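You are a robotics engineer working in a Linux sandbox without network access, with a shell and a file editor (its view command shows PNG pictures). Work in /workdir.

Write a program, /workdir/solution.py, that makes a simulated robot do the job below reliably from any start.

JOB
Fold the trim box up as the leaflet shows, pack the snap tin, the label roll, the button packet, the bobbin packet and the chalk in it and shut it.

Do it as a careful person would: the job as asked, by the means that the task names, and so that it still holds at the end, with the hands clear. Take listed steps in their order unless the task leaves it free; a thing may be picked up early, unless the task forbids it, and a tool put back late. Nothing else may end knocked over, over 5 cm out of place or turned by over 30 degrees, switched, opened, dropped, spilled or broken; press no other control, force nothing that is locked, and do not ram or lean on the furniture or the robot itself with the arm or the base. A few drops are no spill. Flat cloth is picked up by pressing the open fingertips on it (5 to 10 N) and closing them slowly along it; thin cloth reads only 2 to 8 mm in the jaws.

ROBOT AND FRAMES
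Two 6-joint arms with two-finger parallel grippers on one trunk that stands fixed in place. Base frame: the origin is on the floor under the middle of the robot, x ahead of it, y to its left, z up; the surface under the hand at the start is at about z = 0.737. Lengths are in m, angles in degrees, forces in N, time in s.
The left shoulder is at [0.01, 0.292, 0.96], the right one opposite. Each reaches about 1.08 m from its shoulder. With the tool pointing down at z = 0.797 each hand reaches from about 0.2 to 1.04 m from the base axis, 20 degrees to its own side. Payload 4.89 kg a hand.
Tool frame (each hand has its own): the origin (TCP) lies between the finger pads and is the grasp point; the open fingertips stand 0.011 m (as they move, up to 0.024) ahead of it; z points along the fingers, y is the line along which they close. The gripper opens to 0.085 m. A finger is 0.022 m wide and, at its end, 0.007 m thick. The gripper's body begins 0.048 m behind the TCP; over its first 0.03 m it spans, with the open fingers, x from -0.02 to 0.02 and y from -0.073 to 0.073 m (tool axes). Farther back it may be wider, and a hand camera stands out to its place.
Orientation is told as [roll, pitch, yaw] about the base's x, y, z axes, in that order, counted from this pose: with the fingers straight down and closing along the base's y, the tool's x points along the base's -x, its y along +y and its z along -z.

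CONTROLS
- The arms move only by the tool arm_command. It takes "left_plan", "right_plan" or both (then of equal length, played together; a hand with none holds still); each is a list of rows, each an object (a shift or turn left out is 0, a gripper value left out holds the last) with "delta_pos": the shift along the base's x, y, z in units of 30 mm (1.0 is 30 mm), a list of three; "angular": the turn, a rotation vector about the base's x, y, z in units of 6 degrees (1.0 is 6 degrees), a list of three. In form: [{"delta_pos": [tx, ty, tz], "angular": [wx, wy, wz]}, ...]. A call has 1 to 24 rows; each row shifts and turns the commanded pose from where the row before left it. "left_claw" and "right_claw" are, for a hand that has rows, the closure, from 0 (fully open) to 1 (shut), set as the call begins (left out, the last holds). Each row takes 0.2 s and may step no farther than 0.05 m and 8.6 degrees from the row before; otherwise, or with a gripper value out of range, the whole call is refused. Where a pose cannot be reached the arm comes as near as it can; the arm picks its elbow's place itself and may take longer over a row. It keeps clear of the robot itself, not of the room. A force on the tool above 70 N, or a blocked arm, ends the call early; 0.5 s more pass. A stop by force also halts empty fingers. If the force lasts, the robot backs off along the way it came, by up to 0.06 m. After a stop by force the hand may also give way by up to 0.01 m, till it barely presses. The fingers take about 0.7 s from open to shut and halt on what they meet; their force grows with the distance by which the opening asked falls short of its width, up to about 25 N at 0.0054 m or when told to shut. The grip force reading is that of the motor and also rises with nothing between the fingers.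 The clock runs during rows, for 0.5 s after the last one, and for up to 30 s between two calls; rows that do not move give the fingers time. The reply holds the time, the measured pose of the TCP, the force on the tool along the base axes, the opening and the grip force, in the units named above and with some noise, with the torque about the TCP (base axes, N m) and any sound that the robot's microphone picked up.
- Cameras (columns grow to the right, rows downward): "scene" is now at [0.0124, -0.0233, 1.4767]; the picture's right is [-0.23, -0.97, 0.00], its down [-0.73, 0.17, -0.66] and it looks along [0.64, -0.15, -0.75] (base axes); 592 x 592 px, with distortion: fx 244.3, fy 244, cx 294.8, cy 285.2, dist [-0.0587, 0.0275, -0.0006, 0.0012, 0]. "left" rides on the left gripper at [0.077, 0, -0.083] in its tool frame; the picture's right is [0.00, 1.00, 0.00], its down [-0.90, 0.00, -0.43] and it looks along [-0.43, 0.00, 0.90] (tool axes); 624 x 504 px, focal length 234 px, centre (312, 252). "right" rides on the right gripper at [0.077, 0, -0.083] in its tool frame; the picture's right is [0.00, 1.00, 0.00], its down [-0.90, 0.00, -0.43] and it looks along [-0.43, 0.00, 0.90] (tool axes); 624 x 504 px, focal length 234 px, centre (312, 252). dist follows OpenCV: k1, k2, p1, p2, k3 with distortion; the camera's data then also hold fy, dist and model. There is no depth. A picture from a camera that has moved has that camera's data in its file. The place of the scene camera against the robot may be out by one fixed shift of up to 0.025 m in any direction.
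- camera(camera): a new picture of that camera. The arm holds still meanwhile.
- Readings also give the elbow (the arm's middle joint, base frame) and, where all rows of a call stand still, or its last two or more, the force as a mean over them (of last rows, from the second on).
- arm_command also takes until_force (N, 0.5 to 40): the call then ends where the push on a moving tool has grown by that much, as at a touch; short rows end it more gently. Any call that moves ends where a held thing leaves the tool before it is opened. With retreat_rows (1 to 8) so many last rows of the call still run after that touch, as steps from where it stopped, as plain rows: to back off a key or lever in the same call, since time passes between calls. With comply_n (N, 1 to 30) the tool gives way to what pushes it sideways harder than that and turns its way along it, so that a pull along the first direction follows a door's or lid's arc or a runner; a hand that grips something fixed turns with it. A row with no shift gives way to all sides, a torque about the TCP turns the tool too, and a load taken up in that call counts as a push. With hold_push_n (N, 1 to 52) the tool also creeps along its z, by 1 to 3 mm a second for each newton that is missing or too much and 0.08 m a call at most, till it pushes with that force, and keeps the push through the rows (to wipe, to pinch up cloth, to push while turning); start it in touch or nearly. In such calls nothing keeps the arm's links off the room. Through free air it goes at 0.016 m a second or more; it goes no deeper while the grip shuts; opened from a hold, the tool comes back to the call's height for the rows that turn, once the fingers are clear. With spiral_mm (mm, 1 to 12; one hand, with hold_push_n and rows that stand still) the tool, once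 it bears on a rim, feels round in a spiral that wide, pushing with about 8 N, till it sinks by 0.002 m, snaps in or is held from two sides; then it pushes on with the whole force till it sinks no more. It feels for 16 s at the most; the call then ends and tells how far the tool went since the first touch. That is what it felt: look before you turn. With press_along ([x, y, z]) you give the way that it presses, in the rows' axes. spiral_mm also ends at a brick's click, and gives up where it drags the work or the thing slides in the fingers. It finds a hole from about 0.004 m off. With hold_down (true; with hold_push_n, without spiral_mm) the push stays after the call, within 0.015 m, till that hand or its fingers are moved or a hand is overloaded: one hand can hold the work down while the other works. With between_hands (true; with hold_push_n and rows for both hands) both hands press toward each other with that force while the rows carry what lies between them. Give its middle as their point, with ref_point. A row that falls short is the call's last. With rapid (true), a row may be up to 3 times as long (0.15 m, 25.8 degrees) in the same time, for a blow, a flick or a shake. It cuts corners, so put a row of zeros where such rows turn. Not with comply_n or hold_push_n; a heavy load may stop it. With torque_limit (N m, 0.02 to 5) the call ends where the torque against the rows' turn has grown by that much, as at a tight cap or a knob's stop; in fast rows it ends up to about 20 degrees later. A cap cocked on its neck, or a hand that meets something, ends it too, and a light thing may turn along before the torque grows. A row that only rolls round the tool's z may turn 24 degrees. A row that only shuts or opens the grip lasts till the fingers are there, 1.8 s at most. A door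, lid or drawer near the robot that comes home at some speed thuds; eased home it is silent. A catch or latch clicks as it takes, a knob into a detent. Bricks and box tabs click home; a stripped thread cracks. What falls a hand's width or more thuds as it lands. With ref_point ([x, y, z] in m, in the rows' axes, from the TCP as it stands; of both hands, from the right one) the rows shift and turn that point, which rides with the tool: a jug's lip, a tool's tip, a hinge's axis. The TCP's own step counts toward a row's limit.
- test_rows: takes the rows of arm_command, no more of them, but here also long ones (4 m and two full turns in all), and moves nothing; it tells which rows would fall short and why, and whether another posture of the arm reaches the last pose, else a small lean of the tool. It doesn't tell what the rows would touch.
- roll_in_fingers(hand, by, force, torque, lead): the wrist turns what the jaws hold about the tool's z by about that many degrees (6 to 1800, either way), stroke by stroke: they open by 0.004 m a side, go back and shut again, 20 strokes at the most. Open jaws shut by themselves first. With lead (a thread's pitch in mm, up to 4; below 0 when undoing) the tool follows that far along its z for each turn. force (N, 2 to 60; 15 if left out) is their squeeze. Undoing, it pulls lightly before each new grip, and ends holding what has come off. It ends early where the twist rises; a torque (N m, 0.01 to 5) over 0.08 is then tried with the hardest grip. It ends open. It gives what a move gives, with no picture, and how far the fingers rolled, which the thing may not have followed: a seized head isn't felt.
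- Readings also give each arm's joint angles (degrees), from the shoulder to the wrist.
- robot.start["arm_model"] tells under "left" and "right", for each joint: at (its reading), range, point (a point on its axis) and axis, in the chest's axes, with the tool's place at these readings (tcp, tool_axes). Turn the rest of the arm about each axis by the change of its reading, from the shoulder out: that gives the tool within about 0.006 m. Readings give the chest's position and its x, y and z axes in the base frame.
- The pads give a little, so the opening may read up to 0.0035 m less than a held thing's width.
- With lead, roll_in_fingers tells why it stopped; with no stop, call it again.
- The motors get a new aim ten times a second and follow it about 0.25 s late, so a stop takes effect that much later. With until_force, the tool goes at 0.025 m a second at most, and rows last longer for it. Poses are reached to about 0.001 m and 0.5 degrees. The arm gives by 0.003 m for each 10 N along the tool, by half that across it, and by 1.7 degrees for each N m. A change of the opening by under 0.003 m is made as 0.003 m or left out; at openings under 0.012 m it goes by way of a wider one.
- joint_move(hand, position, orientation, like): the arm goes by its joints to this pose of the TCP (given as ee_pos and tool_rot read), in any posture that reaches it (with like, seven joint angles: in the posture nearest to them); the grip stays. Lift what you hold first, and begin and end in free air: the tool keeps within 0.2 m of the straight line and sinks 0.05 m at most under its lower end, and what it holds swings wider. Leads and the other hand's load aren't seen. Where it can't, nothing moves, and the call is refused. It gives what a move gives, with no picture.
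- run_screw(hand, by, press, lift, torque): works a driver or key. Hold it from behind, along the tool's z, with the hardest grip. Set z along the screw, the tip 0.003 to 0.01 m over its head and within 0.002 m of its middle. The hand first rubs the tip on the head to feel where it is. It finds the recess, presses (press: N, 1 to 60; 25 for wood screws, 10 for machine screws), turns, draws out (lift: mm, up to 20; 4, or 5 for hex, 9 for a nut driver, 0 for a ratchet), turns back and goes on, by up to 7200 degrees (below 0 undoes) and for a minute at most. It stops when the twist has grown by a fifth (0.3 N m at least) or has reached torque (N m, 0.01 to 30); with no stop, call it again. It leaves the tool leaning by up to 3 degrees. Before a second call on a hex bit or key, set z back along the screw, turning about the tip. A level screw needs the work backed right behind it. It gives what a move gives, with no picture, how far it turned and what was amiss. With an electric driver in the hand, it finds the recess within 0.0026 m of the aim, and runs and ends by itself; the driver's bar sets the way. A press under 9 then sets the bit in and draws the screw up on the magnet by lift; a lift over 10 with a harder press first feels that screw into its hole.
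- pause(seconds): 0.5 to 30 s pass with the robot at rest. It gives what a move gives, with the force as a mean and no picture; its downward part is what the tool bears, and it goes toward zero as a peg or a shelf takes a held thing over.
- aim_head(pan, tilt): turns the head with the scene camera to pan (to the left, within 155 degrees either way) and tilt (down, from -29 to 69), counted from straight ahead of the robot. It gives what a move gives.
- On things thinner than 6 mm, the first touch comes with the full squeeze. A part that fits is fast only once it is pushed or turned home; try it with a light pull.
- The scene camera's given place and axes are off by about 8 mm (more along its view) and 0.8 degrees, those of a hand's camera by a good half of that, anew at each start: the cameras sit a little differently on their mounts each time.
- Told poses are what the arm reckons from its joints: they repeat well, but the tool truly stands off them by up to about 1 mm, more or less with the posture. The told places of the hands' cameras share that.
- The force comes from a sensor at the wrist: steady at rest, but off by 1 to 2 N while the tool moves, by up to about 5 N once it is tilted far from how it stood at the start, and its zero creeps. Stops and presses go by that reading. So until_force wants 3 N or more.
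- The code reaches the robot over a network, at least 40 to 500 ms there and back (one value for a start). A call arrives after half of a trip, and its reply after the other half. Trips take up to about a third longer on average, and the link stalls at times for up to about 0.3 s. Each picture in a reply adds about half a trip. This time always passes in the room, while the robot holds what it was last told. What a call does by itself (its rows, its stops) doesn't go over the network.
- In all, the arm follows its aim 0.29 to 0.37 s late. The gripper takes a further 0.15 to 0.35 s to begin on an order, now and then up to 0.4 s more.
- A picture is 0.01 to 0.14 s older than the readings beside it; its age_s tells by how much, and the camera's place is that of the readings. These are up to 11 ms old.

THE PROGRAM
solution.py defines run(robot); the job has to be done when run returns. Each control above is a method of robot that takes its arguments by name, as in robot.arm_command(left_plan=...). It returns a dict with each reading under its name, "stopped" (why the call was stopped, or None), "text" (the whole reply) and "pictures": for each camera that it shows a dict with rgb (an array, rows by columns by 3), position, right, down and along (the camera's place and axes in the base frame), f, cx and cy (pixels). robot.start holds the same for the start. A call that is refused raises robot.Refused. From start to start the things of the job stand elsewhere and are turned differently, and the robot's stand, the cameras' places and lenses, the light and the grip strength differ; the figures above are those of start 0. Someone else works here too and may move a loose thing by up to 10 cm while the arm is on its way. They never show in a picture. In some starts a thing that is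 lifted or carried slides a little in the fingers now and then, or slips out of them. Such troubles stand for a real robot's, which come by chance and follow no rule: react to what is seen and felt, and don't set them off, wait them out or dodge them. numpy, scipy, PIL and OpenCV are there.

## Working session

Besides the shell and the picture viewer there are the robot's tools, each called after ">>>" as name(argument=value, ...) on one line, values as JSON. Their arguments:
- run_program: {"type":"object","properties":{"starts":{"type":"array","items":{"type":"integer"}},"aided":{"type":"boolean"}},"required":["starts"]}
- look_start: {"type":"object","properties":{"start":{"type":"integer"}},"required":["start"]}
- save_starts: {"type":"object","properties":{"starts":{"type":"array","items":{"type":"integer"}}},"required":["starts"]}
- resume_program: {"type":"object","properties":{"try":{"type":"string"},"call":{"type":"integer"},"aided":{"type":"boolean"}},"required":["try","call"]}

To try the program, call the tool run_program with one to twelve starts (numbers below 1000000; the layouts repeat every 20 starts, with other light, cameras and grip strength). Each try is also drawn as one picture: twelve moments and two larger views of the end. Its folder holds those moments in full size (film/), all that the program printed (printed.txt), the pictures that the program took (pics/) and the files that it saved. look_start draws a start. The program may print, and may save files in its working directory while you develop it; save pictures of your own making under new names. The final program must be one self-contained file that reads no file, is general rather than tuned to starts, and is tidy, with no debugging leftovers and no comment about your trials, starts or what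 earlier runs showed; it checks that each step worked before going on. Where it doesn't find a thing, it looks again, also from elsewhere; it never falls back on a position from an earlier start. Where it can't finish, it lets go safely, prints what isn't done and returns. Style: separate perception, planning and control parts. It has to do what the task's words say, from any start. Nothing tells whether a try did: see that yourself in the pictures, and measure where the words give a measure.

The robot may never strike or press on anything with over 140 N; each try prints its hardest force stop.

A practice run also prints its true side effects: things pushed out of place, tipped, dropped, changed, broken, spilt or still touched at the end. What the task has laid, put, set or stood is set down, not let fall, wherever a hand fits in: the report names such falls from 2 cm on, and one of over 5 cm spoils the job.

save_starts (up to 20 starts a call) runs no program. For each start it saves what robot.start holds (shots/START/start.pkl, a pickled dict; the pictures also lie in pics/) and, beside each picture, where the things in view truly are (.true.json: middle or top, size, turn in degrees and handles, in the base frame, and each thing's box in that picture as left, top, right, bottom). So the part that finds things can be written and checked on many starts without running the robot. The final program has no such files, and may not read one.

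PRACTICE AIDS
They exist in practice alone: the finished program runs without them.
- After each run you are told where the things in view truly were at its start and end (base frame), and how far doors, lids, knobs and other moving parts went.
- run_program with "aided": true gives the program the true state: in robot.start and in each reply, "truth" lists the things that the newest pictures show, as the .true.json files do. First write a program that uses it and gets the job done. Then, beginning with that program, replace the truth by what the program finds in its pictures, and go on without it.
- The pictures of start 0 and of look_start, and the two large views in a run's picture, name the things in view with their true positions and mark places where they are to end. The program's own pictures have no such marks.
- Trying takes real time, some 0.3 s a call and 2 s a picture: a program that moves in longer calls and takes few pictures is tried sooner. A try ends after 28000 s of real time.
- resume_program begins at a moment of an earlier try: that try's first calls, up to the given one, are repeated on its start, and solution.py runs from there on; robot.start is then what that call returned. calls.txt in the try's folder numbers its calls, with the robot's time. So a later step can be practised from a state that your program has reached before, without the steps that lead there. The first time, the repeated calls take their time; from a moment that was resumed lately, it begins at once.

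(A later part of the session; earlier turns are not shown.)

```bash
cd /workdir && wc -l src/*.py && ls runs | tail -20
```

```text
   80 src/1_base.py
  136 src/1b_models.py
  238 src/2_see.py
   98 src/2b_see.py
   28 src/2c_see.py
  208 src/3_plan.py
  166 src/4_control.py
  317 src/5_skills.py
  561 src/6_job.py
  122 src/dev.py
    0 src/devrun.py
 1954 total
049_start102
050_start101
051_start100
051_start106
051_start108
051_start109
051_start111
051_start112
051_start114
051_start116
051_start117
051_start118
052_start114
053_start114
054_start122
054_start124
054_start125
054_start127
054_start133
054_start135
```

```bash
cd /workdir && cat src/6_job.py
```

```text
# ======================================================================================== the job

BASE = Frame((0, 0, 0))
POSE_DOUBT = {"x": 10, "y": 10, "yaw": 3}
HAND_MOUNT_DOUBT = (6, 6, 6, 0.6, 0.6, 0.6)
SCENE_MOUNT_DOUBT = (18, 18, 18, 0.9, 0.9, 0.9)

Step = namedtuple("Step", "name do creases")


def pair(part):
    return [f"near {part}", f"far {part}"]


class Workplace:
    """What the robot knows of the table, the box and the things, and the ways of looking again."""

    def __init__(self, rig):
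        self.rig = rig
        self.mounts = {name: np.zeros(6) for name in ("scene", "left", "right")}
        self.box = Box.flat(700, 0, 740, 0)
        self.things, self.table, self.locked = {}, None, []

    @property
    def hands(self):
        """The hand at the box's front and the hand at its lid."""
        return self.rig.hands[::-self.box.frame.side]

    def view(self, camera):
        return View(self.rig.robot.camera(camera=camera)["pictures"][camera], self.mounts[camera])

    def believe(self, box):
        box.update(dict.fromkeys(self.locked, 90), **{name: min(box[name], 90) for name in ("front", "back")})
        self.box, self.rig.frame = box, box.frame
        log_box(box)  #DEV

    def inside(self, thing):
        return rectangle_gap(self.box.frame.from_base(thing.place), 0, (76, 68)) < 0 and self.box["inner"] > 45

    def obstacles(self, without=None):
        surfaces = [thing.surface() for kind, thing in self.things.items() if kind != without]
        return np.vstack([self.table.clutter, box_points(self.box), *surfaces])

    def park(self, *hands):
        """Take hands up and out of the scene camera's view of the table."""
        self.rig.frame = BASE
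        ways = {}
        for hand in hands:
            spot = vec(390, 390 * np.sign(hand.arm.points[0, 1]), self.box["z"] + 400)
            if norm(hand.aim - spot) > 30:
                clear = box_points(self.box)[:, 2].max(initial=self.box["z"] + 50) + 40
                ways[hand] = [vec(*hand.aim[:2], max(hand.aim[2], clear)), (spot, tool())]
        if ways:
            self.rig.move(ways)
            self.rig.settle(*ways)

    def hover(self, *poses):
        """Bring both hands to (x, y, z, spin) over the box and take their pictures."""
        self.rig.frame = self.box.frame
        self.rig.move({hand: unwound([(vec(*hand.aim[:2], max(hand.aim[2], pose[2] - 50)), hand.axes),
                                      (vec(*pose[:3]), tool(pose[3]))])
                       for hand, pose in zip(self.hands, poses)}, dict.fromkeys(self.hands, 0))
        self.rig.settle(*self.hands)
        return [self.view(hand.name) for hand in self.hands]

    def survey(self):
        """Find the blank, feel the table's height, calibrate the cameras and find the things."""
        self.park(*self.hands)
        for pan in (0, 0, 20, -20):
            self.rig.take(self.rig.robot.aim_head(pan=pan, tilt=48))
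            self.mounts["scene"][:] = 0
            scene = self.view("scene")
            before = search_box(scene, self.box, range(-180, 180, 5))
            log('scene clash', clash(scene, before))  #DEV
            if clash(scene, before) > 0.3:
                continue
            self.believe(before)
            calibrated = self.calibrate_hands()
            self.park(*self.hands)
            scene = self.view("scene")
            after = search_box(scene, before, [0])
            if calibrated and norm(after.frame.origin - before.frame.origin) < 12:
                break
        else:
            raise Unfinished("the flat box was not found")
        scene.mount[:3] = scene.told_axes @ (self.box.frame.origin - after.frame.origin)
        fit_box([scene], self.box, {}, [(scene.mount, SCENE_MOUNT_DOUBT)], reaches=(5, 3, 3))
        self.find_things(KINDS, scene)
        self.table = Table(scene, self.box, self.things.values())
        for hand in self.hands:
            hand.arm.room = self.table.end_gap
        log('table', self.table.along, self.table.ends)  #DEV

    def calibrate_hands(self):
        """Fit the hand cameras' mounts to views of the flat blank from several sides."""
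        mounts = [(self.mounts[hand.name], HAND_MOUNT_DOUBT) for hand in self.hands]
        loose = {"x": 30, "y": 30, "yaw": 5}
        views = self.hover((-60, -120, 200, FROM_FRONT), (-60, 140, 170, FROM_FRONT))
        fit = fit_box(views, search_box(views[0], self.box, range(-30, 31, 3)), loose, reaches=(25, 12, 8))
        if fit.matched < 30:
            return False
        self.believe(fit.box)
        views += self.hover((-100, -60, 170, 0), (-100, 230, 170, 0))
        views += self.hover((-30, 20, 130, FROM_LID), (-40, 270, 200, FROM_LID))
        views += self.hover((0, -110, 80, FROM_FRONT), (0, 260, 80, FROM_LID))
        touches = []
        for hand in self.hands:
            start = hand.aim
            hand.go(vec(*start[:2], 28))
            if not hand.go(vec(*start[:2], -22), step=4, until_force=4):
                touches.append(hand.tip[2] - CARD + 0.4)
            hand.go(start)
        if len(touches) < 2 or np.ptp(touches) > 2.5:
            return False
        fit = fit_box(views, Box(self.box, z=self.box["z"] + np.mean(touches)), loose, mounts, (25, 12, 5, 3))
        log('calibrated', touches, fit.matched, fit.clash)  #DEV
        self.believe(fit.box)
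        return fit.matched > 500

    def find_things(self, kinds, scene=None):
        """Find things on the table, in the scene picture and else with the hands' cameras."""
        if scene is None:
            self.park(*self.hands)
            scene = self.view("scene")
        missing = self.note_things(scene, kinds)
        for hand in self.hands:
            for x, y in ((600, 330), (820, 300), (620, 60)):
                spot = vec(x, y * np.sign(hand.arm.points[0, 1]), self.box["z"] + 310)
                if missing and hand.arm.slack(spot, tool()) > 10:
                    self.rig.frame = BASE
                    hand.go((spot, tool()))
                    self.rig.settle(hand)
                    missing = self.note_things(self.view(hand.name), missing)
            self.park(hand)
        if missing:
            raise Unfinished(f"the {missing[0].name} was not found")

    def note_things(self, view, kinds, tracking=False):
        """Note where the view shows these things; returns those that it does not show."""
        found = {kind: find_thing(view, kind, self.things[kind].place[2], self.things[kind].place) if tracking
                 else find_thing(view, kind, self.box["z"]) for kind in kinds}
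        self.things.update({kind: thing for kind, thing in found.items() if thing})
        log_things(found, tracking)  #DEV
        return [kind for kind in kinds if not found[kind]]

    def inspect(self, changed=(), **expected):
        """Look at the whole box with both hands: where it lies and how the changed creases stand."""
        self.rig.frame = self.box.frame
        self.box.update(expected)
        for hand in self.hands:
            hand.rise(80)
        raised = self.box["back"] > 15 or "back" in changed
        poses = (0, -75, 130, FROM_FRONT), (0, 290, 270, FROM_LID) if raised else (0, 215, 130, FROM_LID)
        for _ in range(3):
            views = self.hover(*poses)
            fit = self.refit(views, changed)
            if fit.matched > 40 and fit.clash < 0.25:
                self.believe(fit.box)
                return views
            self.park(*self.hands)
            scene = self.view("scene")
            rough = search_box(scene, self.box, range(-45, 46, 3))
            self.believe(fit_box([scene], rough, POSE_DOUBT, reaches=(4, 3)).box)
        raise Unfinished("the box was lost from view")

    def refit(self, views, changed=()):
        box = self.box
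        doubts = dict(POSE_DOUBT, **{name: 4 for name in CREASES if abs(box[name]) > 5 and name not in self.locked})
        if changed:
            box = search_angles(views, fit_box(views, box, doubts, reaches=(14, 6)).box, changed)
        fit = fit_box(views, box, dict(doubts, **dict.fromkeys(changed, 10)))
        log('  fit', fit.matched, '%.2f' % fit.clash)  #DEV
        return fit

    def glance(self, hand, *way):
        """Correct the box's place from one hand's picture; False if that does not show it there."""
        if way:
            hand.go(*way)
        self.rig.settle(hand)
        view = self.view(hand.name)
        fit = self.refit([view])
        if fit.matched < 20 or fit.clash > 0.3:
            raise Interrupted("the box is not where it was")
        self.believe(fit.box)
        return view

    def measure_ears(self, hand, end, names):
        """Read a pair of ears' angles off their top edges, from other places if these are unclear."""
        start = hand.aim, hand.axes
        for x, z in ((0, 120), (-25, 85), (25, 85)):
            view = self.glance(hand, (vec(x, 95 * end, z), tool(-90 * end)))
            angles = {name: ear_angle(view, self.box, name) for name in names}
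            log('  ears', angles, [true_angle(self.box, name) for name in names])  #DEV
            self.box.update({name: angle for name, angle in angles.items() if angle is not None})
            if None not in angles.values():
                break
        hand.go(start)


class Carrier:
    """Moves things: out of the way of the folding, and into the box."""

    def __init__(self, place):
        self.place, self.rig = place, place.rig

    def travel(self, hand, goal, load=None, opening=None):
        place, self.rig.frame = self.place, BASE
        way = choose_route(hand.arm, (hand.aim, hand.axes), goal, place.obstacles(load), place.box.frame,
                           place.table, load)
        if load: log('  route', *[place.box.frame.from_base(tip).round() for tip, _ in way])  #DEV
        hand.go(*way, opening=opening, step=25 if load else 40)

    def look_at(self, kind, grasp):
        """Hover over a thing and see it from close by. Returns the grasp corrected to it."""
        place, hand, before = self.place, grasp.hand, self.place.things[kind]
        place.park(*[other for other in self.rig.hands if other is not hand])
        self.travel(hand, grasp.hover(), opening=min(grasp.width + 20, OPEN))
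        if norm(hand.aim - grasp.hover()[0]) > 5:
            hand.go(grasp.hover())
        self.rig.settle(hand)
        if place.note_things(place.view(hand.name), [kind], tracking=True):
            raise Interrupted(f"the {kind.name} is not where it was")
        thing = place.things[kind]
        shift, spin = thing.place - before.place, wrap(thing.yaw - before.yaw, 180)
        grasp = grasp._replace(tip=grasp.tip + shift, axes=turn(spin * Z) @ grasp.axes)
        return grasp if norm(shift) < 15 and abs(spin) < 20 and grasp.slack() > 0 else None

    def pick(self, kind, grasp):
        hand, along = grasp.hand, grasp.axes[:, 2]
        hand.go((grasp.tip - 60 * along, grasp.axes), grasp.tip - 28 * along, step=25)
        if not hand.go(grasp.tip, step=5, until_force=8) and norm(hand.tip - grasp.tip) > 5:
            raise Interrupted(f"the fingers met something beside the {kind.name}")
        hand.grip(grasp.width - 7)
        say('gripped w%.1f' % hand.width, hand, only='')  #DEV
        if abs(hand.width - grasp.width + 1) > 4:
            hand.grip(min(grasp.width + 20, OPEN))
            raise Interrupted(f"the {kind.name} is not in the fingers")

    def lower(self, kind, target):
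        """Carry the held thing to the target and lower it till it touches down."""
        hand = target.hand
        self.travel(hand, (target.tip, target.axes), load=kind)
        if hand.aim[2] > target.tip[2] + 70:
            hand.go(target.tip + 60 * Z, step=25)
        if not hand.holding:
            raise Interrupted(f"the {kind.name} slipped out of the fingers")
        hand.go(target.tip - 4 * Z, step=5, until_force=4)
        log('  set down', hand.tip - target.tip, hand.push, hand.width)  #DEV
        if hand.tip[2] > target.tip[2] + 12:
            raise Interrupted(f"the {kind.name} met something on its way down")

    def carry(self, kind, grasp, target):
        """Pick a thing up with one grasp and set it down with the other, or else take it back."""
        hand, thing = grasp.hand, self.place.things[kind]
        self.pick(kind, grasp)
        try:
            self.lower(kind, target)
        except Interrupted:
            if hand.holding:
                self.lower(kind, grasp)
            raise
        hand.grip(grasp.width + 6)
        self.place.things[kind] = Thing(kind, thing.place + target.tip - grasp.tip,
                                        thing.yaw + spin_of(target.axes) - spin_of(grasp.axes))
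        hand.go(target.tip - 20 * target.axes[:, 2], target.hover(), step=30)
        self.rig.settle(hand)
        view = self.place.view(hand.name)
        if self.place.note_things(view, [kind], tracking=True):
            raise Interrupted(f"the {kind.name} is not where it was set down")
        return view

    def attempt(self, kind, grasp, choose_target):
        """One try at moving a thing. After a mishap the hand lets go and the thing is found again."""
        try:
            seen = self.look_at(kind, grasp)
            target = seen and choose_target(seen)
            return target and self.carry(kind, seen, target)
        except Interrupted as mishap:
            print(f"Trying again: {mishap}.")
            log('MISHAP', mishap)  #DEV
            grasp.hand.let_go(self.place.box["z"] + 1)
            grasp.hand.rise(self.place.box["z"] + 130)
            self.rig.settle(grasp.hand)
            if self.place.note_things(self.place.view(grasp.hand.name), [kind]):
                self.place.find_things([kind])
            return None

    def any_grasp(self, kind):
        grasps = grasps_of(self.place.things[kind], self.rig.hands, (0, 12, -12, 24, -24, 36, -36))
        return choose_grasp(grasps, self.place.obstacles(kind))

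    def set_aside(self, kind, goal):
        place, (grasp, _) = self.place, self.any_grasp(kind)
        if grasp is None:
            raise Unfinished(f"the {kind.name} is out of reach")
        log('set aside', kind.name, grasp.hand.name, grasp.axes[:, 2], self.any_grasp(kind)[1])  #DEV
        others = [thing for thing in place.things.values() if thing.kind != kind]
        self.attempt(kind, grasp, lambda seen: choose_spot(seen, others, place.box, goal, place.table))

    def clear_way(self, goal, margin=0):
        """Move away whatever lies in the box's way or too near it. True if anything had to move."""
        for count in range(12):
            near = [kind for kind, thing in self.place.things.items()
                    if free_of_work(thing.place, self.place.box, goal) < margin and not self.place.inside(thing)]
            if not near:
                return count > 0
            self.set_aside(max(near, key=lambda kind: self.any_grasp(kind)[1]), goal)
        raise Unfinished("the things could not be cleared from around the box")

    def pack(self, kind):
        place = self.place
        for _ in range(7):
            if place.inside(place.things[kind]):
                return
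            grasps = [grasp for grasp in grasps_of(place.things[kind], self.rig.hands, [0])
                      if grasp.width == kind.width]
            grasp, room = choose_grasp(grasps, place.obstacles(kind))
            if room < 3:
                self.set_aside(kind, place.box)
                continue
            log('pack', kind.name, grasp.hand.name, room)  #DEV
            packed = list(filter(place.inside, place.things.values()))
            view = self.attempt(kind, grasp, lambda seen: choose_slot(kind, seen, place.box, packed))
            fit = view and place.refit([view])
            if fit and fit.matched > 20 and fit.clash < 0.3:
                place.believe(fit.box)
            elif fit:
                place.inspect()
        raise Unfinished(f"the {kind.name} could not be packed")


class Job:
    """The steps of the leaflet, each one checked and, where needed, tried again."""

    def __init__(self, robot):
        self.rig = Rig(robot)
        self.place = Workplace(self.rig)
        self.carrier = Carrier(self.place)

    def steps(self):
        return [Step("find the box and the things", self.survey, []),
                Step("fold up the sides", self.fold_sides, pair("side")),
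                Step("fold in the front ears", self.fold_front_ears, []),
                Step("roll the front wall over and lock it", self.roll_front, ["front", "top", "inner"]),
                Step("fold in the back ears", self.fold_back_ears, []),
                Step("fold up the lid's wings", self.fold_wings, pair("wing")),
                Step("fold up the lid's flap", self.fold_flap, ["flap"]),
                Step("raise the back wall", self.raise_back, ["back"]),
                Step("pack the things", self.pack, []),
                Step("shut the lid", self.shut, ["back", "lid"])]

    def perform(self, step):
        for _ in range(5):
            log('=====', step.name, 't=%.0f' % DEV['t'])  #DEV
            try:
                if step.do():
                    return
            except Interrupted as mishap:
                print(f"Trying again to {step.name}: {mishap}.")
                log('MISHAP', mishap)  #DEV
                self.let_go()
                if self.place.table:
                    self.place.inspect(step.creases)
                    self.place.find_things([kind for kind in KINDS if not self.place.inside(self.place.things[kind])])
                    self.place.inspect()
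        raise Unfinished("the step did not work in several tries")

    def let_go(self):
        self.rig.frame = self.place.box.frame
        for hand in self.rig.hands:
            hand.let_go(CARD)
        for hand in self.rig.hands:
            hand.rise(130)

    def survey(self):
        self.place.survey()
        self.settle_box(always=True)
        return True

    def settle_box(self, always=False):
        """See that the box lies where both hands can work all round it, with nothing near."""
        place = self.place
        arms = [hand.arm for hand in place.hands]
        if always or not workable(place.box, arms, place.table):
            goal = choose_work_pose(place.box, place.things.values(), arms, place.table)
            log('goal', goal['x'], goal['y'], goal['yaw'], work_room(goal, arms, place.table))  #DEV
            for _ in range(8):
                if self.carrier.clear_way(goal) or always:
                    place.inspect()
                always = False
                if not self.drag(goal):
                    break
        if self.carrier.clear_way(place.box, margin=-10):
            place.inspect()

    def drag(self, goal):
        """Slide the box toward the goal under both hands' fingertips. False if it is there."""
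        place, force = self.place, 20
        ends = vec(0, -165 if place.box["top"] < 10 else -45, CARD), vec(0, 275, CARD)
        spin = (goal["yaw"] - place.box["yaw"]) * goal.frame.side
        shifts = [place.box.frame.from_base(goal.frame.to_base(end)) - end for end in ends]
        log('drag', *shifts)  #DEV
        if max(map(norm, shifts)) < 9:
            return False
        self.rig.move({hand: [end + 90 * Z, end + 25 * Z] for hand, end in zip(place.hands, ends)})
        self.rig.move({hand: [end, end + hand.give(-force * Z)] for hand, end in zip(place.hands, ends)}, step=7)
        self.rig.move({hand: [(hand.aim + 1.05 * shift + hand.give(0.4 * force * shift / max(norm(shift), 5)),
                               turn(spin * Z) @ hand.axes)] for hand, shift in zip(place.hands, shifts)}, step=6)
        place.inspect(x=goal["x"], y=goal["y"], yaw=goal["yaw"])
        return True

    def hold_base(self):
        """Hold the base down with the rear hand, and look at the box with the front hand."""
        front, rear = self.place.hands
        self.settle_box()
        hold_down(rear, vec(0, 45, CARD), tool(FROM_LID, -30), 45)
        self.place.glance(front)

    def hold_lid(self):
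        """Hold the lid down with the front hand, and look at the box with the rear hand."""
        front, rear = self.place.hands
        self.settle_box()
        rear.go(vec(0, 290, 110))
        hold_down(front, vec(0, 170, CARD), tool(FROM_FRONT, 30), 45)
        self.place.glance(rear)

    def short_of(self, names, angle):
        return [name for name in names if self.place.box[name] < angle]

    def fold_sides(self):
        place, front = self.place, self.place.hands[0]
        for name in self.short_of(pair("side"), 86):
            self.hold_base()
            crease = Crease.of(name, -30, WALL)
            if place.box[name] < 60:
                reach_behind(front, crease, FROM_FRONT)
                fold_over(front, crease, place.box[name], 153, moment=420, dwell=10)
            else:
                press_crease(front, crease, FROM_FRONT, 157, 18)
            place.inspect([name], **{name: 89}, **{name.replace("side", ear): -25 for ear in ("front ear", "back ear")})
        return not self.short_of(pair("side"), 86)

    def fold_ears(self, hand, end, names, top):
        place = self.place
        place.measure_ears(hand, end, names)
        for name in self.short_of(names, 68):
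            sweep_ear(hand, (-1, 1)[names.index(name)], end, place.box[name], top)
            place.box[name] = 80
        place.inspect(names)
        place.measure_ears(hand, end, names)
        return not self.short_of(names, 68)

    def fold_front_ears(self):
        self.hold_base()
        return self.fold_ears(self.place.hands[0], -1, pair("front ear"), 150)

    def roll_front(self):
        place, (front, rear) = self.place, self.place.hands
        self.hold_base()
        if place.box["front"] < 25:
            raise_front_wall(front, place.box["front"] + place.box["top"] + place.box["inner"])
        if place.box["front"] < 80:
            roll_inner_wall(front, 82 if place.box["front"] < 25 else 88)
        push_wall_home(front, rear)
        place.box.update(front=90, top=90, inner=90, **dict.fromkeys(pair("front ear"), 90))
        place.glance(front, vec(0, -60, 110))
        height = press_on(front, vec(0, -79, RIM), (15, 30))
        place.inspect(["front"])
        if (self.rig.clicks >= 2 or height < RIM) and place.box["front"] > 80:
            place.locked = ["front", "top", "inner", *pair("side"), *pair("front ear")]
        return bool(place.locked)

    def fold_back_ears(self):
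        front, rear = self.place.hands
        self.settle_box()
        hold_down(front, vec(0, -35, CARD), tool(FROM_FRONT, 15), 25)
        return self.fold_ears(rear, 1, pair("back ear"), 155)

    def fold_wings(self):
        place, rear = self.place, self.place.hands[1]
        for name in self.short_of(pair("wing"), 88):
            self.hold_lid()
            crease = Crease.of(name, 245, WING)
            if place.box[name] < 45:
                reach_behind(rear, crease, FROM_LID)
                fold_over(rear, crease, place.box[name], 120)
            press_crease(rear, crease, FROM_LID, 157, 8)
            place.inspect([name], **{name: 93})
        return not self.short_of(pair("wing"), 88)

    def fold_flap(self):
        place, rear = self.place, self.place.hands[1]
        if place.box["flap"] < 45:
            self.hold_lid()
            crease = Crease.of("flap", 0, FLAP)
            reach_behind(rear, crease, 0)
            fold_over(rear, crease, place.box["flap"], 115, lean=16.5)
            place.inspect(["flap"], flap=56)
        return place.box["flap"] >= 45

    def raise_back(self):
        place, (front, rear) = self.place, self.place.hands
        hold_down(front, vec(0, 0, CARD), tool(FROM_FRONT, 30), 30)
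        place.glance(rear)
        if place.box["back"] < 18:
            lift_lid(rear, place.box)
            place.inspect(["back"], back=28)
            if place.box["back"] < 18:
                return False
            hold_down(front, vec(0, 0, CARD), tool(FROM_FRONT, 30), 30)
        reach_under_lid(rear, place.box["back"] + place.box["lid"])
        swing = [behind_lid(rear, back, lid, 125, lean)
                 for back, lid, lean in ((32, 0, 50), (50, 3, 45), (70, 6, 40), (90, 9, 35))]
        rear.go(*swing, step=15)
        say('raised', rear, only='')  #DEV
        self.rig.wait(3)
        rear.go(*swing[::-1], vec(0, 320, swing[0][0][2]), (vec(0, 330, 230), tool(FROM_LID, -20)), step=25)
        place.inspect(["back"], back=45)
        return place.box["back"] > 30

    def pack(self):
        for kind in KINDS:
            self.carrier.pack(kind)
        self.place.park(*self.place.hands)
        self.place.inspect()
        front = self.place.hands[0]
        view = self.place.glance(front, vec(0, 20, 130))
        missing = self.place.note_things(view, KINDS, tracking=True)
        if missing:
            self.place.find_things(missing)
        return all(map(self.place.inside, self.place.things.values()))

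    def shut(self):
        place, (front, rear) = self.place, self.place.hands
        if place.box["back"] + place.box["lid"] < 168:
            hold_down(front, vec(0, -75.5, RIM), tool(FROM_FRONT, 40), 20)
            shut_lid(front, rear, place.box["back"], place.box["lid"])
        else:
            press_on(front, vec(0, -60, RIM), (8, 15))
        place.inspect(["back", "lid"], back=89, lid=92, flap=87, **dict.fromkeys(pair("back ear"), 90))
        if place.box["back"] + place.box["lid"] > 168:
            place.glance(rear, (vec(20, 130, 100), tool(0, -30)))
        return place.box["back"] + place.box["lid"] > 177


def run(robot):
    robot = Spy(robot)  #DEV
    job = Job(robot)
    steps = job.steps()
    steps = dev_steps(job, steps)  #DEV
    try:
        while steps:
            job.perform(steps[0])
            steps.pop(0)
            dev_save(job, steps)  #DEV
        print("The box is folded, packed and shut.")
    except (Unfinished, Interrupted, robot.Refused) as reason:
        print(f"Stopped: {reason}. Not done: {'; '.join(step.name for step in steps)}.")
        log('GAVE UP', reason)  #DEV
    job.let_go()
    dev_end(job)  #DEV
```

```bash
cd /workdir && cat src/1_base.py src/1b_models.py src/3_plan.py
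```

```text
"""Fold the trim box, pack the five things into it and shut it.

Lengths are in mm, angles in degrees and forces in N. The box frame lies on the table under the
middle of the box's base: x runs across the box away from the robot, y from the front wall to the
lid. The parts of the file are: geometry, models, perception, planning, control, skills, the job.
"""
from collections import namedtuple
from functools import partial

import cv2
import numpy as np
from scipy import ndimage
from scipy.spatial.transform import Rotation


# ======================================================================================= geometry

X, Y, Z = np.eye(3)


def vec(*values):
    return np.array(values, float)


def sind(angle):
    return np.sin(np.radians(angle))


def cosd(angle):
    return np.cos(np.radians(angle))


def norm(vectors):
    return np.linalg.norm(vectors, axis=-1)


def wrap(angle, period=360):
    return (angle + period / 2) % period - period / 2


def turn(rotvec):
    """The rotation matrix of a rotation vector in degrees."""
    return cv2.Rodrigues(np.radians(rotvec))[0]


def turn_between(start, end):
    return Rotation.from_matrix(end @ start.T).as_rotvec(degrees=True)


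def tool(spin=0.0, lean=0.0):
    """Tool axes with the fingers down, spun about the vertical and then leant about x."""
    return turn(lean * X) @ turn(spin * Z) @ np.diag([-1.0, 1.0, -1.0])


def spin_of(axes):
    return np.degrees(np.arctan2(-axes[1, 0] - axes[0, 1], axes[1, 1] - axes[0, 0]))


class Frame:
    """A frame on the table. It is mirrored where needed to keep x pointing away from the robot."""

    def __init__(self, origin, yaw=0.0):
        self.origin = np.array(origin, float)
        self.side = 1 if cosd(yaw) >= 0 else -1
        self.axes = turn(yaw * Z) @ np.diag([self.side, 1.0, 1.0])
        self.mirror = np.diag([1.0, self.side, 1.0])

    def to_base(self, points):
        return self.origin + points @ self.axes.T

    def from_base(self, points):
        return (points - self.origin) @ self.axes

    def pose_to_base(self, point, axes):
        return self.to_base(point), self.axes @ axes @ self.mirror

    def pose_from_base(self, point, axes):
        return self.from_base(point), self.axes.T @ axes @ self.mirror


# ========================================================================================= models

OPEN = 85.0            # the gripper's widest opening
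FINGER = 11.0          # half a finger's width
FOREARM = 60.0         # how far the forearm keeps inside the table's ends, beyond which may be a wall
CARD = 3.0             # the card's thickness; the creases run in its middle plane
HALF_WIDTH = 91.5      # half the base, across and along the box
HALF_LENGTH = 86.5
WALL = 48.0            # each panel's length from its crease
WALL_TOP = 7.0
INNER_WALL = 44.5
LID = 163.1
FLAP = 39.4
WING = 39.5
EAR_ROOT = 83.0        # |y| of the ears' creases
WING_ROOT = 87.0       # |x| of the wings' creases
RIM = WALL + CARD      # the height of the folded box

Panel = namedtuple("Panel", "parent crease outward outline")


def blank_panels():
    """The flat blank: each panel's parent, a point on its crease, its direction and its outline."""
    def across(*half):
        return list(half) + [(-x, y) for x, y in reversed(half)]

    wide, long = HALF_WIDTH, HALF_LENGTH
    wall, rim = long + WALL, wide + WALL
    top, lid = wall + WALL_TOP, wall + LID
    inner = top + INNER_WALL
    panels = {
        "base": Panel(None, None, None, across((wide, -long), (wide, long))),
        "front": Panel("base", -long * Y, -Y, across((wide, -wall), (wide, -long))),
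        "top": Panel("front", -wall * Y, -Y, across((88.5, -top), (88.5, -wall))),
        "inner": Panel("top", -top * Y, -Y, across((35, -inner), (35, -inner - 3), (67, -inner - 3),
                                                   (67, -inner), (86.5, -inner), (88.5, -top))),
        "back": Panel("base", long * Y, Y, across((wide, long), (wide, wall))),
        "lid": Panel("back", wall * Y, Y, across((WING_ROOT, wall), (WING_ROOT, lid))),
        "flap": Panel("lid", lid * Y, Y, across((82, lid), (70, lid + FLAP))),
    }
    for side, name in ((-1, "near"), (1, "far")):
        def beside(*outline):
            return [(side * x, y) for x, y in outline[::side]]

        panels[f"{name} side"] = Panel("base", side * wide * X, side * X, beside(
            (wide, -EAR_ROOT), (rim, -EAR_ROOT), (rim, EAR_ROOT), (wide, EAR_ROOT)))
        panels[f"{name} front ear"] = Panel(f"{name} side", -EAR_ROOT * Y, -Y, beside(
            (94, -EAR_ROOT), (94, -142), (127, -142), (137, -122), (137, -EAR_ROOT)))
        panels[f"{name} back ear"] = Panel(f"{name} side", EAR_ROOT * Y, Y, beside(
            (94, EAR_ROOT), (137, EAR_ROOT), (137, 119), (127, 139), (94, 139)))
        panels[f"{name} wing"] = Panel("lid", side * WING_ROOT * X, side * X, beside(
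            (WING_ROOT, 137), (101, 146), (114, 160), (126.5, 183), (126.5, 275), (WING_ROOT, 291)))
    return panels


PANELS = blank_panels()
CREASES = [name for name in PANELS if name != "base"]

Kind = namedtuple("Kind", "name length width height round colour")

KINDS = [
    Kind("snap tin", 52, 52, 19, True, "navy"),
    Kind("label roll", 50, 50, 20, True, "white"),
    Kind("button packet", 60, 42, 20, False, "red"),
    Kind("bobbin packet", 70, 30, 21, False, "green"),
    Kind("chalk", 55, 48, 17, False, "yellow"),
]
TIN_PRINT = 0.8        # the share of the tin's diameter that is printed navy


class Thing(namedtuple("Thing", "kind place yaw")):
    """A thing to pack; `place` is the middle of its underside in the base frame."""

    def surface(self):
        """Points on its top and around its sides."""
        rim = rim_of(self.kind)[0] @ turn(self.yaw * Z).T
        top = self.kind.height * Z
        return self.place + np.vstack([rim + top / 3, rim + top, rim / 2 + top])


def rim_of(kind):
    """Points round the foot of a thing that lies along x, and their outward normals."""
    if kind.round:
        angles = np.arange(0, 360, 9)
        normals = np.stack([cosd(angles), sind(angles), 0 * angles], 1)
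        return normals * kind.width / 2, normals
    normals = np.repeat([X, Y, -X, -Y], 10, axis=0)
    along = np.cross(Z, normals) * np.tile(np.linspace(-0.95, 0.95, 10), 4)[:, None]
    return (normals + along) * (kind.length / 2, kind.width / 2, 0), normals


def finger_reach(opening):
    """How far the fingertips stand ahead of the TCP."""
    return np.sqrt(57.5 ** 2 - (opening / 2 - 5.5) ** 2) - 33.0


class Arm:
    """An arm's kinematics: how far it can reach and how it gives under load."""

    def __init__(self, model, chest):
        self.joints = [index for index, axis in enumerate(model["axis"]) if np.any(axis)]
        self.angles = np.array(model["at"])[self.joints]
        self.points = (np.array(model["point"])[self.joints] + chest) * 1000
        self.axes = np.array(model["axis"])[self.joints]
        self.tcp = (np.array(model["tcp"]) + chest) * 1000
        self.along = np.array(model["tool_axes"][2])
        across = self.axes[1]
        links = np.diff(self.points, axis=0)
        self.span = norm(np.cross(links[1:3], across)).sum()
        self.offset = (self.points[5] - self.points[0]) @ across
        self.wrist, self.hand = norm(np.cross(links[4], self.along)), (self.tcp - self.points[4]) @ self.along
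        self.room = lambda point: np.inf

    def slack(self, tip, axes):
        """How much farther than this fingertip pose the arm could go, by its reach and by its room."""
        centre = tip - axes[:, 2] * (self.hand + finger_reach(OPEN / 2)) - self.points[0]
        pan = np.arctan2(centre[1], centre[0]) - np.arcsin(np.clip(self.offset / norm(centre[:2]), -1, 1))
        ahead = vec(np.cos(pan), np.sin(pan), 0)
        link = vec(-axes[2, 2], axes[:, 2] @ ahead)
        stretch = vec(centre @ ahead, centre[2]) - self.wrist * link / norm(link)
        return min(self.span - norm(stretch), self.room(self.points[0] + stretch[0] * ahead) - FOREARM)

    def compliance(self, angles):
        """The fingertips' shift for each newton, as a matrix in the base frame."""
        rotation, shift, points, axes = np.eye(3), np.zeros(3), [], []
        for angle, point, axis in zip(angles[self.joints] - self.angles, self.points, self.axes):
            points.append(rotation @ point + shift)
            axes.append(rotation @ axis)
            rotation = rotation @ turn(angle * axis)
            shift = points[-1] - rotation @ point
        along = rotation @ self.along
        levers = np.cross(axes, rotation @ self.tcp + shift + finger_reach(0) * along - points) / 1000
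        return (0.284 * levers[:3].T @ levers[:3] + 0.857 * levers[3:].T @ levers[3:]
                + 0.194 * np.eye(3) + 0.114 * np.outer(along, along))


# ======================================================================================= planning

FROM_FRONT, FROM_LID = 90, -90     # spins that put the hand's camera on that side of the box
GRIP_HEIGHT = 5.0                  # of the fingertips above a thing's underside
BLANK_MIDDLE, BLANK_HALF = vec(0, 74), vec(139.5, 263)

# Each thing's x, y and spin in the box; packed in this order, the fingers have room at every place.
SLOTS = dict(zip(KINDS, [(-5, 50, 71), (-55, 22, 8), (-36, -39, 90), (45, 7, 0), (32, -42, 90)]))

# The poses of the job that are hardest to reach for the hand at the front and the hand at the lid.
FAR_POSES = (
    [(vec(104, -30, 0), tool(FROM_FRONT)), (vec(127, -120, 13), tool(0, 30)), (vec(45, 50, 120), tool())],
    [(vec(127, 245, 20), tool(FROM_LID)), (vec(127, 120, 13), tool(0, -30)), (vec(45, -45, 120), tool()),
     (vec(0, 150, 215), tool(0, 37))],
)


class Grasp(namedtuple("Grasp", "hand tip axes width")):
    """A fingertip pose in the base frame at which a hand holds a thing across the given width."""

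    def hover(self):
        return self.tip - 105 * self.axes[:, 2], self.axes

    def slack(self):
        return min(self.hand.arm.slack(self.tip + lift * Z, self.axes) for lift in (0, 105))


def rectangle_gap(points, middle, half):
    beyond = abs(points[..., :2] - middle) - half
    return norm(np.maximum(beyond, 0)) + np.minimum(beyond.max(-1), 0)


def blank_gap(box, points):
    """How far points lie outside the rectangle round the flat blank."""
    return rectangle_gap(box.frame.from_base(points), BLANK_MIDDLE, BLANK_HALF)


def gripper_gap(points, tip, axes, opening):
    """The least distance from the points to the gripper; negative where one lies inside it."""
    x, y, z = ((points - tip) @ axes).T
    half = opening / 2
    ahead = np.interp(-z, (45, 55, 85, 100, 145, 165), (FINGER, 20, 39, 98, 98, 45))
    behind = np.interp(-z, (45, 55, 85, 95, 155, 165), (FINGER, 20, 39, 58, 58, 45))
    aside = np.interp(-z, (0, 6, 45, 80, 105, 125), (half + 7, half + 12, half + 30, 76, 76, 45))
    return np.max([x - ahead, -x - behind, abs(y) - aside, z], axis=0).min(initial=99)


def load_gap(points, tip, axes, kind):
    """The least distance from the points to a thing held by its width."""
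    local = (points - tip) @ axes
    half = vec(kind.length, kind.width) / 2
    beside = norm(local[:, :2]) - half[0] if kind.round else rectangle_gap(local, 0, half)
    return np.maximum(beside, tip[2] - GRIP_HEIGHT - points[:, 2]).min(initial=99)


def box_points(box):
    """Points on the raised parts of the box."""
    panels, points, _ = OUTLINE
    lid = vec(*[(x, HALF_LENGTH + WALL + y, 0) for x in range(-75, 76, 25) for y in range(10, 160, 15)])
    points = np.vstack([points, lid]) + CARD / 2 * Z
    points = box.place(np.r_[panels, np.full(len(lid), list(PANELS).index("lid"))], points)
    return points[points[:, 2] > box["z"] + 12]


def work_room(box, arms, table):
    """The arms' spare reach, and the blank's distance from the table's edge and from clutter."""
    frame = box.frame
    reach = min(arm.slack(*frame.pose_to_base(*pose)) for arm, poses in zip(arms, FAR_POSES) for pose in poses)
    outline = frame.to_base(vec(*[(x, y, 0) for x in (-140, 140) for y in range(-140, 300, 60)]))
    return vec(reach, table.edge_gap(outline).min(), table.clutter_gap(outline).min())


def workable(box, arms, table):
    return (work_room(box, arms, table) > (18, 12, 52)).all() and abs(wrap(box["yaw"], 180)) < 14


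def free_of_work(points, box, goal):
    """By how much things lying at the points stay clear of the box's way and of the folding."""
    gap = blank_gap(goal, points) - 68
    for part in np.linspace(0, 0.8, 5):
        between = Box(box, **{key: box[key] + part * (goal[key] - box[key]) for key in ("x", "y", "yaw")})
        gap = np.minimum(gap, blank_gap(between, points) - 42)
    return gap


def choose_work_pose(box, things, arms, table):
    """Where the box should lie for folding: within reach, with room, and with little to shift."""
    square = box["yaw"] - wrap(box["yaw"], 180)
    places = vec(*[thing.place for thing in things]).reshape(-1, 3)

    def cost(goal):
        lack = np.maximum((60, 55, 95) - work_room(goal, arms, table), 0)
        return ((lack ** 2).sum() / 12 + 12 * (free_of_work(places, box, goal) < 0).sum()
                + 2 * abs(goal["yaw"] - square) + 0.1 * norm(goal.frame.origin - box.frame.origin))

    return min((Box(box, x=x, y=y, yaw=square + yaw) for x in range(560, 790, 12)
                for y in range(-100, 101, 25) for yaw in (-8, -4, 0, 4, 8)), key=cost)


def grasps_of(thing, hands, leans):
    """All reachable grasps of a thing, leaning about the closing line by each of `leans`."""
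    kind = thing.kind
    for spin in range(-120, 121, 15) if kind.round else wrap(thing.yaw + np.arange(0, 360, 90)):
        width = kind.width if abs(wrap(spin - thing.yaw, 180)) < 45 else kind.length
        for hand in hands:
            for lean in leans:
                grasp = Grasp(hand, thing.place + (GRIP_HEIGHT + 5 * abs(sind(lean))) * Z,
                              tool(spin) @ turn(lean * Y), width)
                if abs(spin) < 126 and grasp.slack() > 8:
                    yield grasp


def choose_grasp(grasps, obstacles):
    """The grasp with enough room and the least lean and stretch, and the room that it has."""
    def rated(grasp):
        gap = gripper_gap(obstacles, grasp.tip, grasp.axes, min(grasp.width + 20, OPEN))
        lean = np.degrees(np.arccos(min(-grasp.axes[2, 2], 1)))
        return (4 * min(gap, 15) + min(grasp.slack(), 200) / 10 - lean - grasp.width / 3
                - abs(spin_of(grasp.axes)) / 20), grasp, gap

    return max(map(rated, grasps), key=lambda option: option[0], default=(0, None, -np.inf))[1:]


def choose_spot(grasp, others, box, goal, table):
    """The grasp shifted to the nearest roomy place on the table that is out of the way."""
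    spots = np.insert(GRID[::3, ::3].reshape(-1, 2), 2, grasp.tip[2], axis=1)
    room = np.min([free_of_work(spots, box, goal) - 15, table.edge_gap(spots) - 100,
                   table.clutter_gap(spots) - 110, 850 - norm((spots - grasp.hand.arm.points[0])[:, :2]),
                   *[norm(spots - other.place) - 110 for other in others]], axis=0)
    spots = spots[np.argsort(norm(spots - grasp.tip) - 12 * np.minimum(room, 0))]
    options = (grasp._replace(tip=spot) for spot in spots if grasp.hand.arm.slack(spot, tool()) > 30)
    return next((option for option in options if option.slack() > 8), None)


def choose_slot(kind, grasp, box, packed):
    """The grasp shifted to the thing's place in the box, or to other room there if that is taken."""
    frame, (x, y, spin) = box.frame, SLOTS[kind]
    obstacles = np.vstack([box_points(box), *[thing.surface() for thing in packed]])

    def rated(place, angle):
        tip, axes = frame.pose_to_base(place, tool(angle))
        slot = grasp._replace(tip=tip, axes=axes)
        if abs(spin_of(axes)) > 125 or slot.slack() < 5:
            return -np.inf, slot
        gap = min(gripper_gap(obstacles, tip, axes, kind.width) + 1, load_gap(obstacles, tip, axes, kind), 5)
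        return (gap - min(norm(place[:2] - (x, y)) / 3 + abs(wrap(angle - spin, 180)) / 10, 4)
                - abs(spin_of(axes) - spin_of(grasp.axes)) / 500), slot

    def best(places, z, angles):
        return max((rated(vec(*place, z), angle) for place in places for angle in angles),
                   key=lambda option: option[0])

    floor = CARD + GRIP_HEIGHT
    anywhere = [(u, v) for u in range(-60, 61, 8) for v in range(-54, 59, 8)]
    nearby = [(x + u, y + v) for u in range(-4, 5, 2) for v in range(-4, 5, 2)]
    for option in ((nearby, floor, (spin, spin + 180)), (anywhere, floor, range(-90, 91, 45)),
                   (anywhere, floor + 24, (-90, 0, 90))):
        rating, slot = best(*option)
        if rating > -4:
            return slot
    return None


def choose_route(arm, start, goal, obstacles, frame, table, load=None):
    """Waypoints from one fingertip pose to above another, as low as is safe and over the table."""
    (x0, y0, _), (x1, y1, _) = frame.from_base(start[0]), frame.from_base(goal[0])
    detours = [[], [(min(x0, x1, 100), y0), (min(x0, x1, 100), y1)]]
    if load:
        detours += [[(x0, y), (lane, y), (lane, y1)] for lane in (-160, 205) for y in (y0, max(y0, 360))]
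    routes = []
    for lift in (38, 70, 130, 200, 270) if load else (90, 170, 270):
        level = frame.origin[2] + lift
        first, last = ((vec(*tip[:2], max(tip[2], level)), axes) for tip, axes in (start, goal))
        for detour in detours:
            middle = [(frame.to_base(vec(*via, lift)), start[1]) for via in detour]
            if len(detour) == 3:
                middle[1:] = [frame.pose_to_base(vec(*via, lift), tool()) for via in detour[1:]]
            way = unwound([first, *middle, last])
            length = norm(np.diff([tip for tip, _ in way], axis=0)).sum()
            routes.append((lift + length / 10 + (200 if min(table.edge_gap(vec(
                *[tip for tip, _ in way]))) < 5 and load else 0), way))

    def gap(way):
        opening = load.width if load else OPEN
        return min(min(gripper_gap(obstacles, *pose, opening), arm.slack(*pose) + 7,
                       load_gap(obstacles, *pose, load) if load else 99) for pose in poses_along(way))

    ways = [way for _, way in sorted(routes, key=lambda route: route[0])]
    return next((way for way in ways if gap(way) > 7), None) or max(ways, key=gap)


def unwound(way):
    """The way with halts added so that the wrist spins through its middle, not past its stop."""
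    result = way[:1]
    for (tip, axes), (next_tip, next_axes) in zip(way, way[1:]):
        if abs(spin_of(axes) - spin_of(next_axes)) > 150:
            result.append(((tip + next_tip) / 2, tool((spin_of(axes) + spin_of(next_axes)) / 2)))
        result.append((next_tip, next_axes))
    return result


def poses_along(way):
    for (tip, axes), (next_tip, next_axes) in zip(way, way[1:]):
        rotvec = turn_between(axes, next_axes)
        for part in np.linspace(0, 1, 2 + int(max(norm(next_tip - tip) / 25, norm(rotvec) / 15))):
            yield tip + part * (next_tip - tip), turn(part * rotvec) @ axes
```

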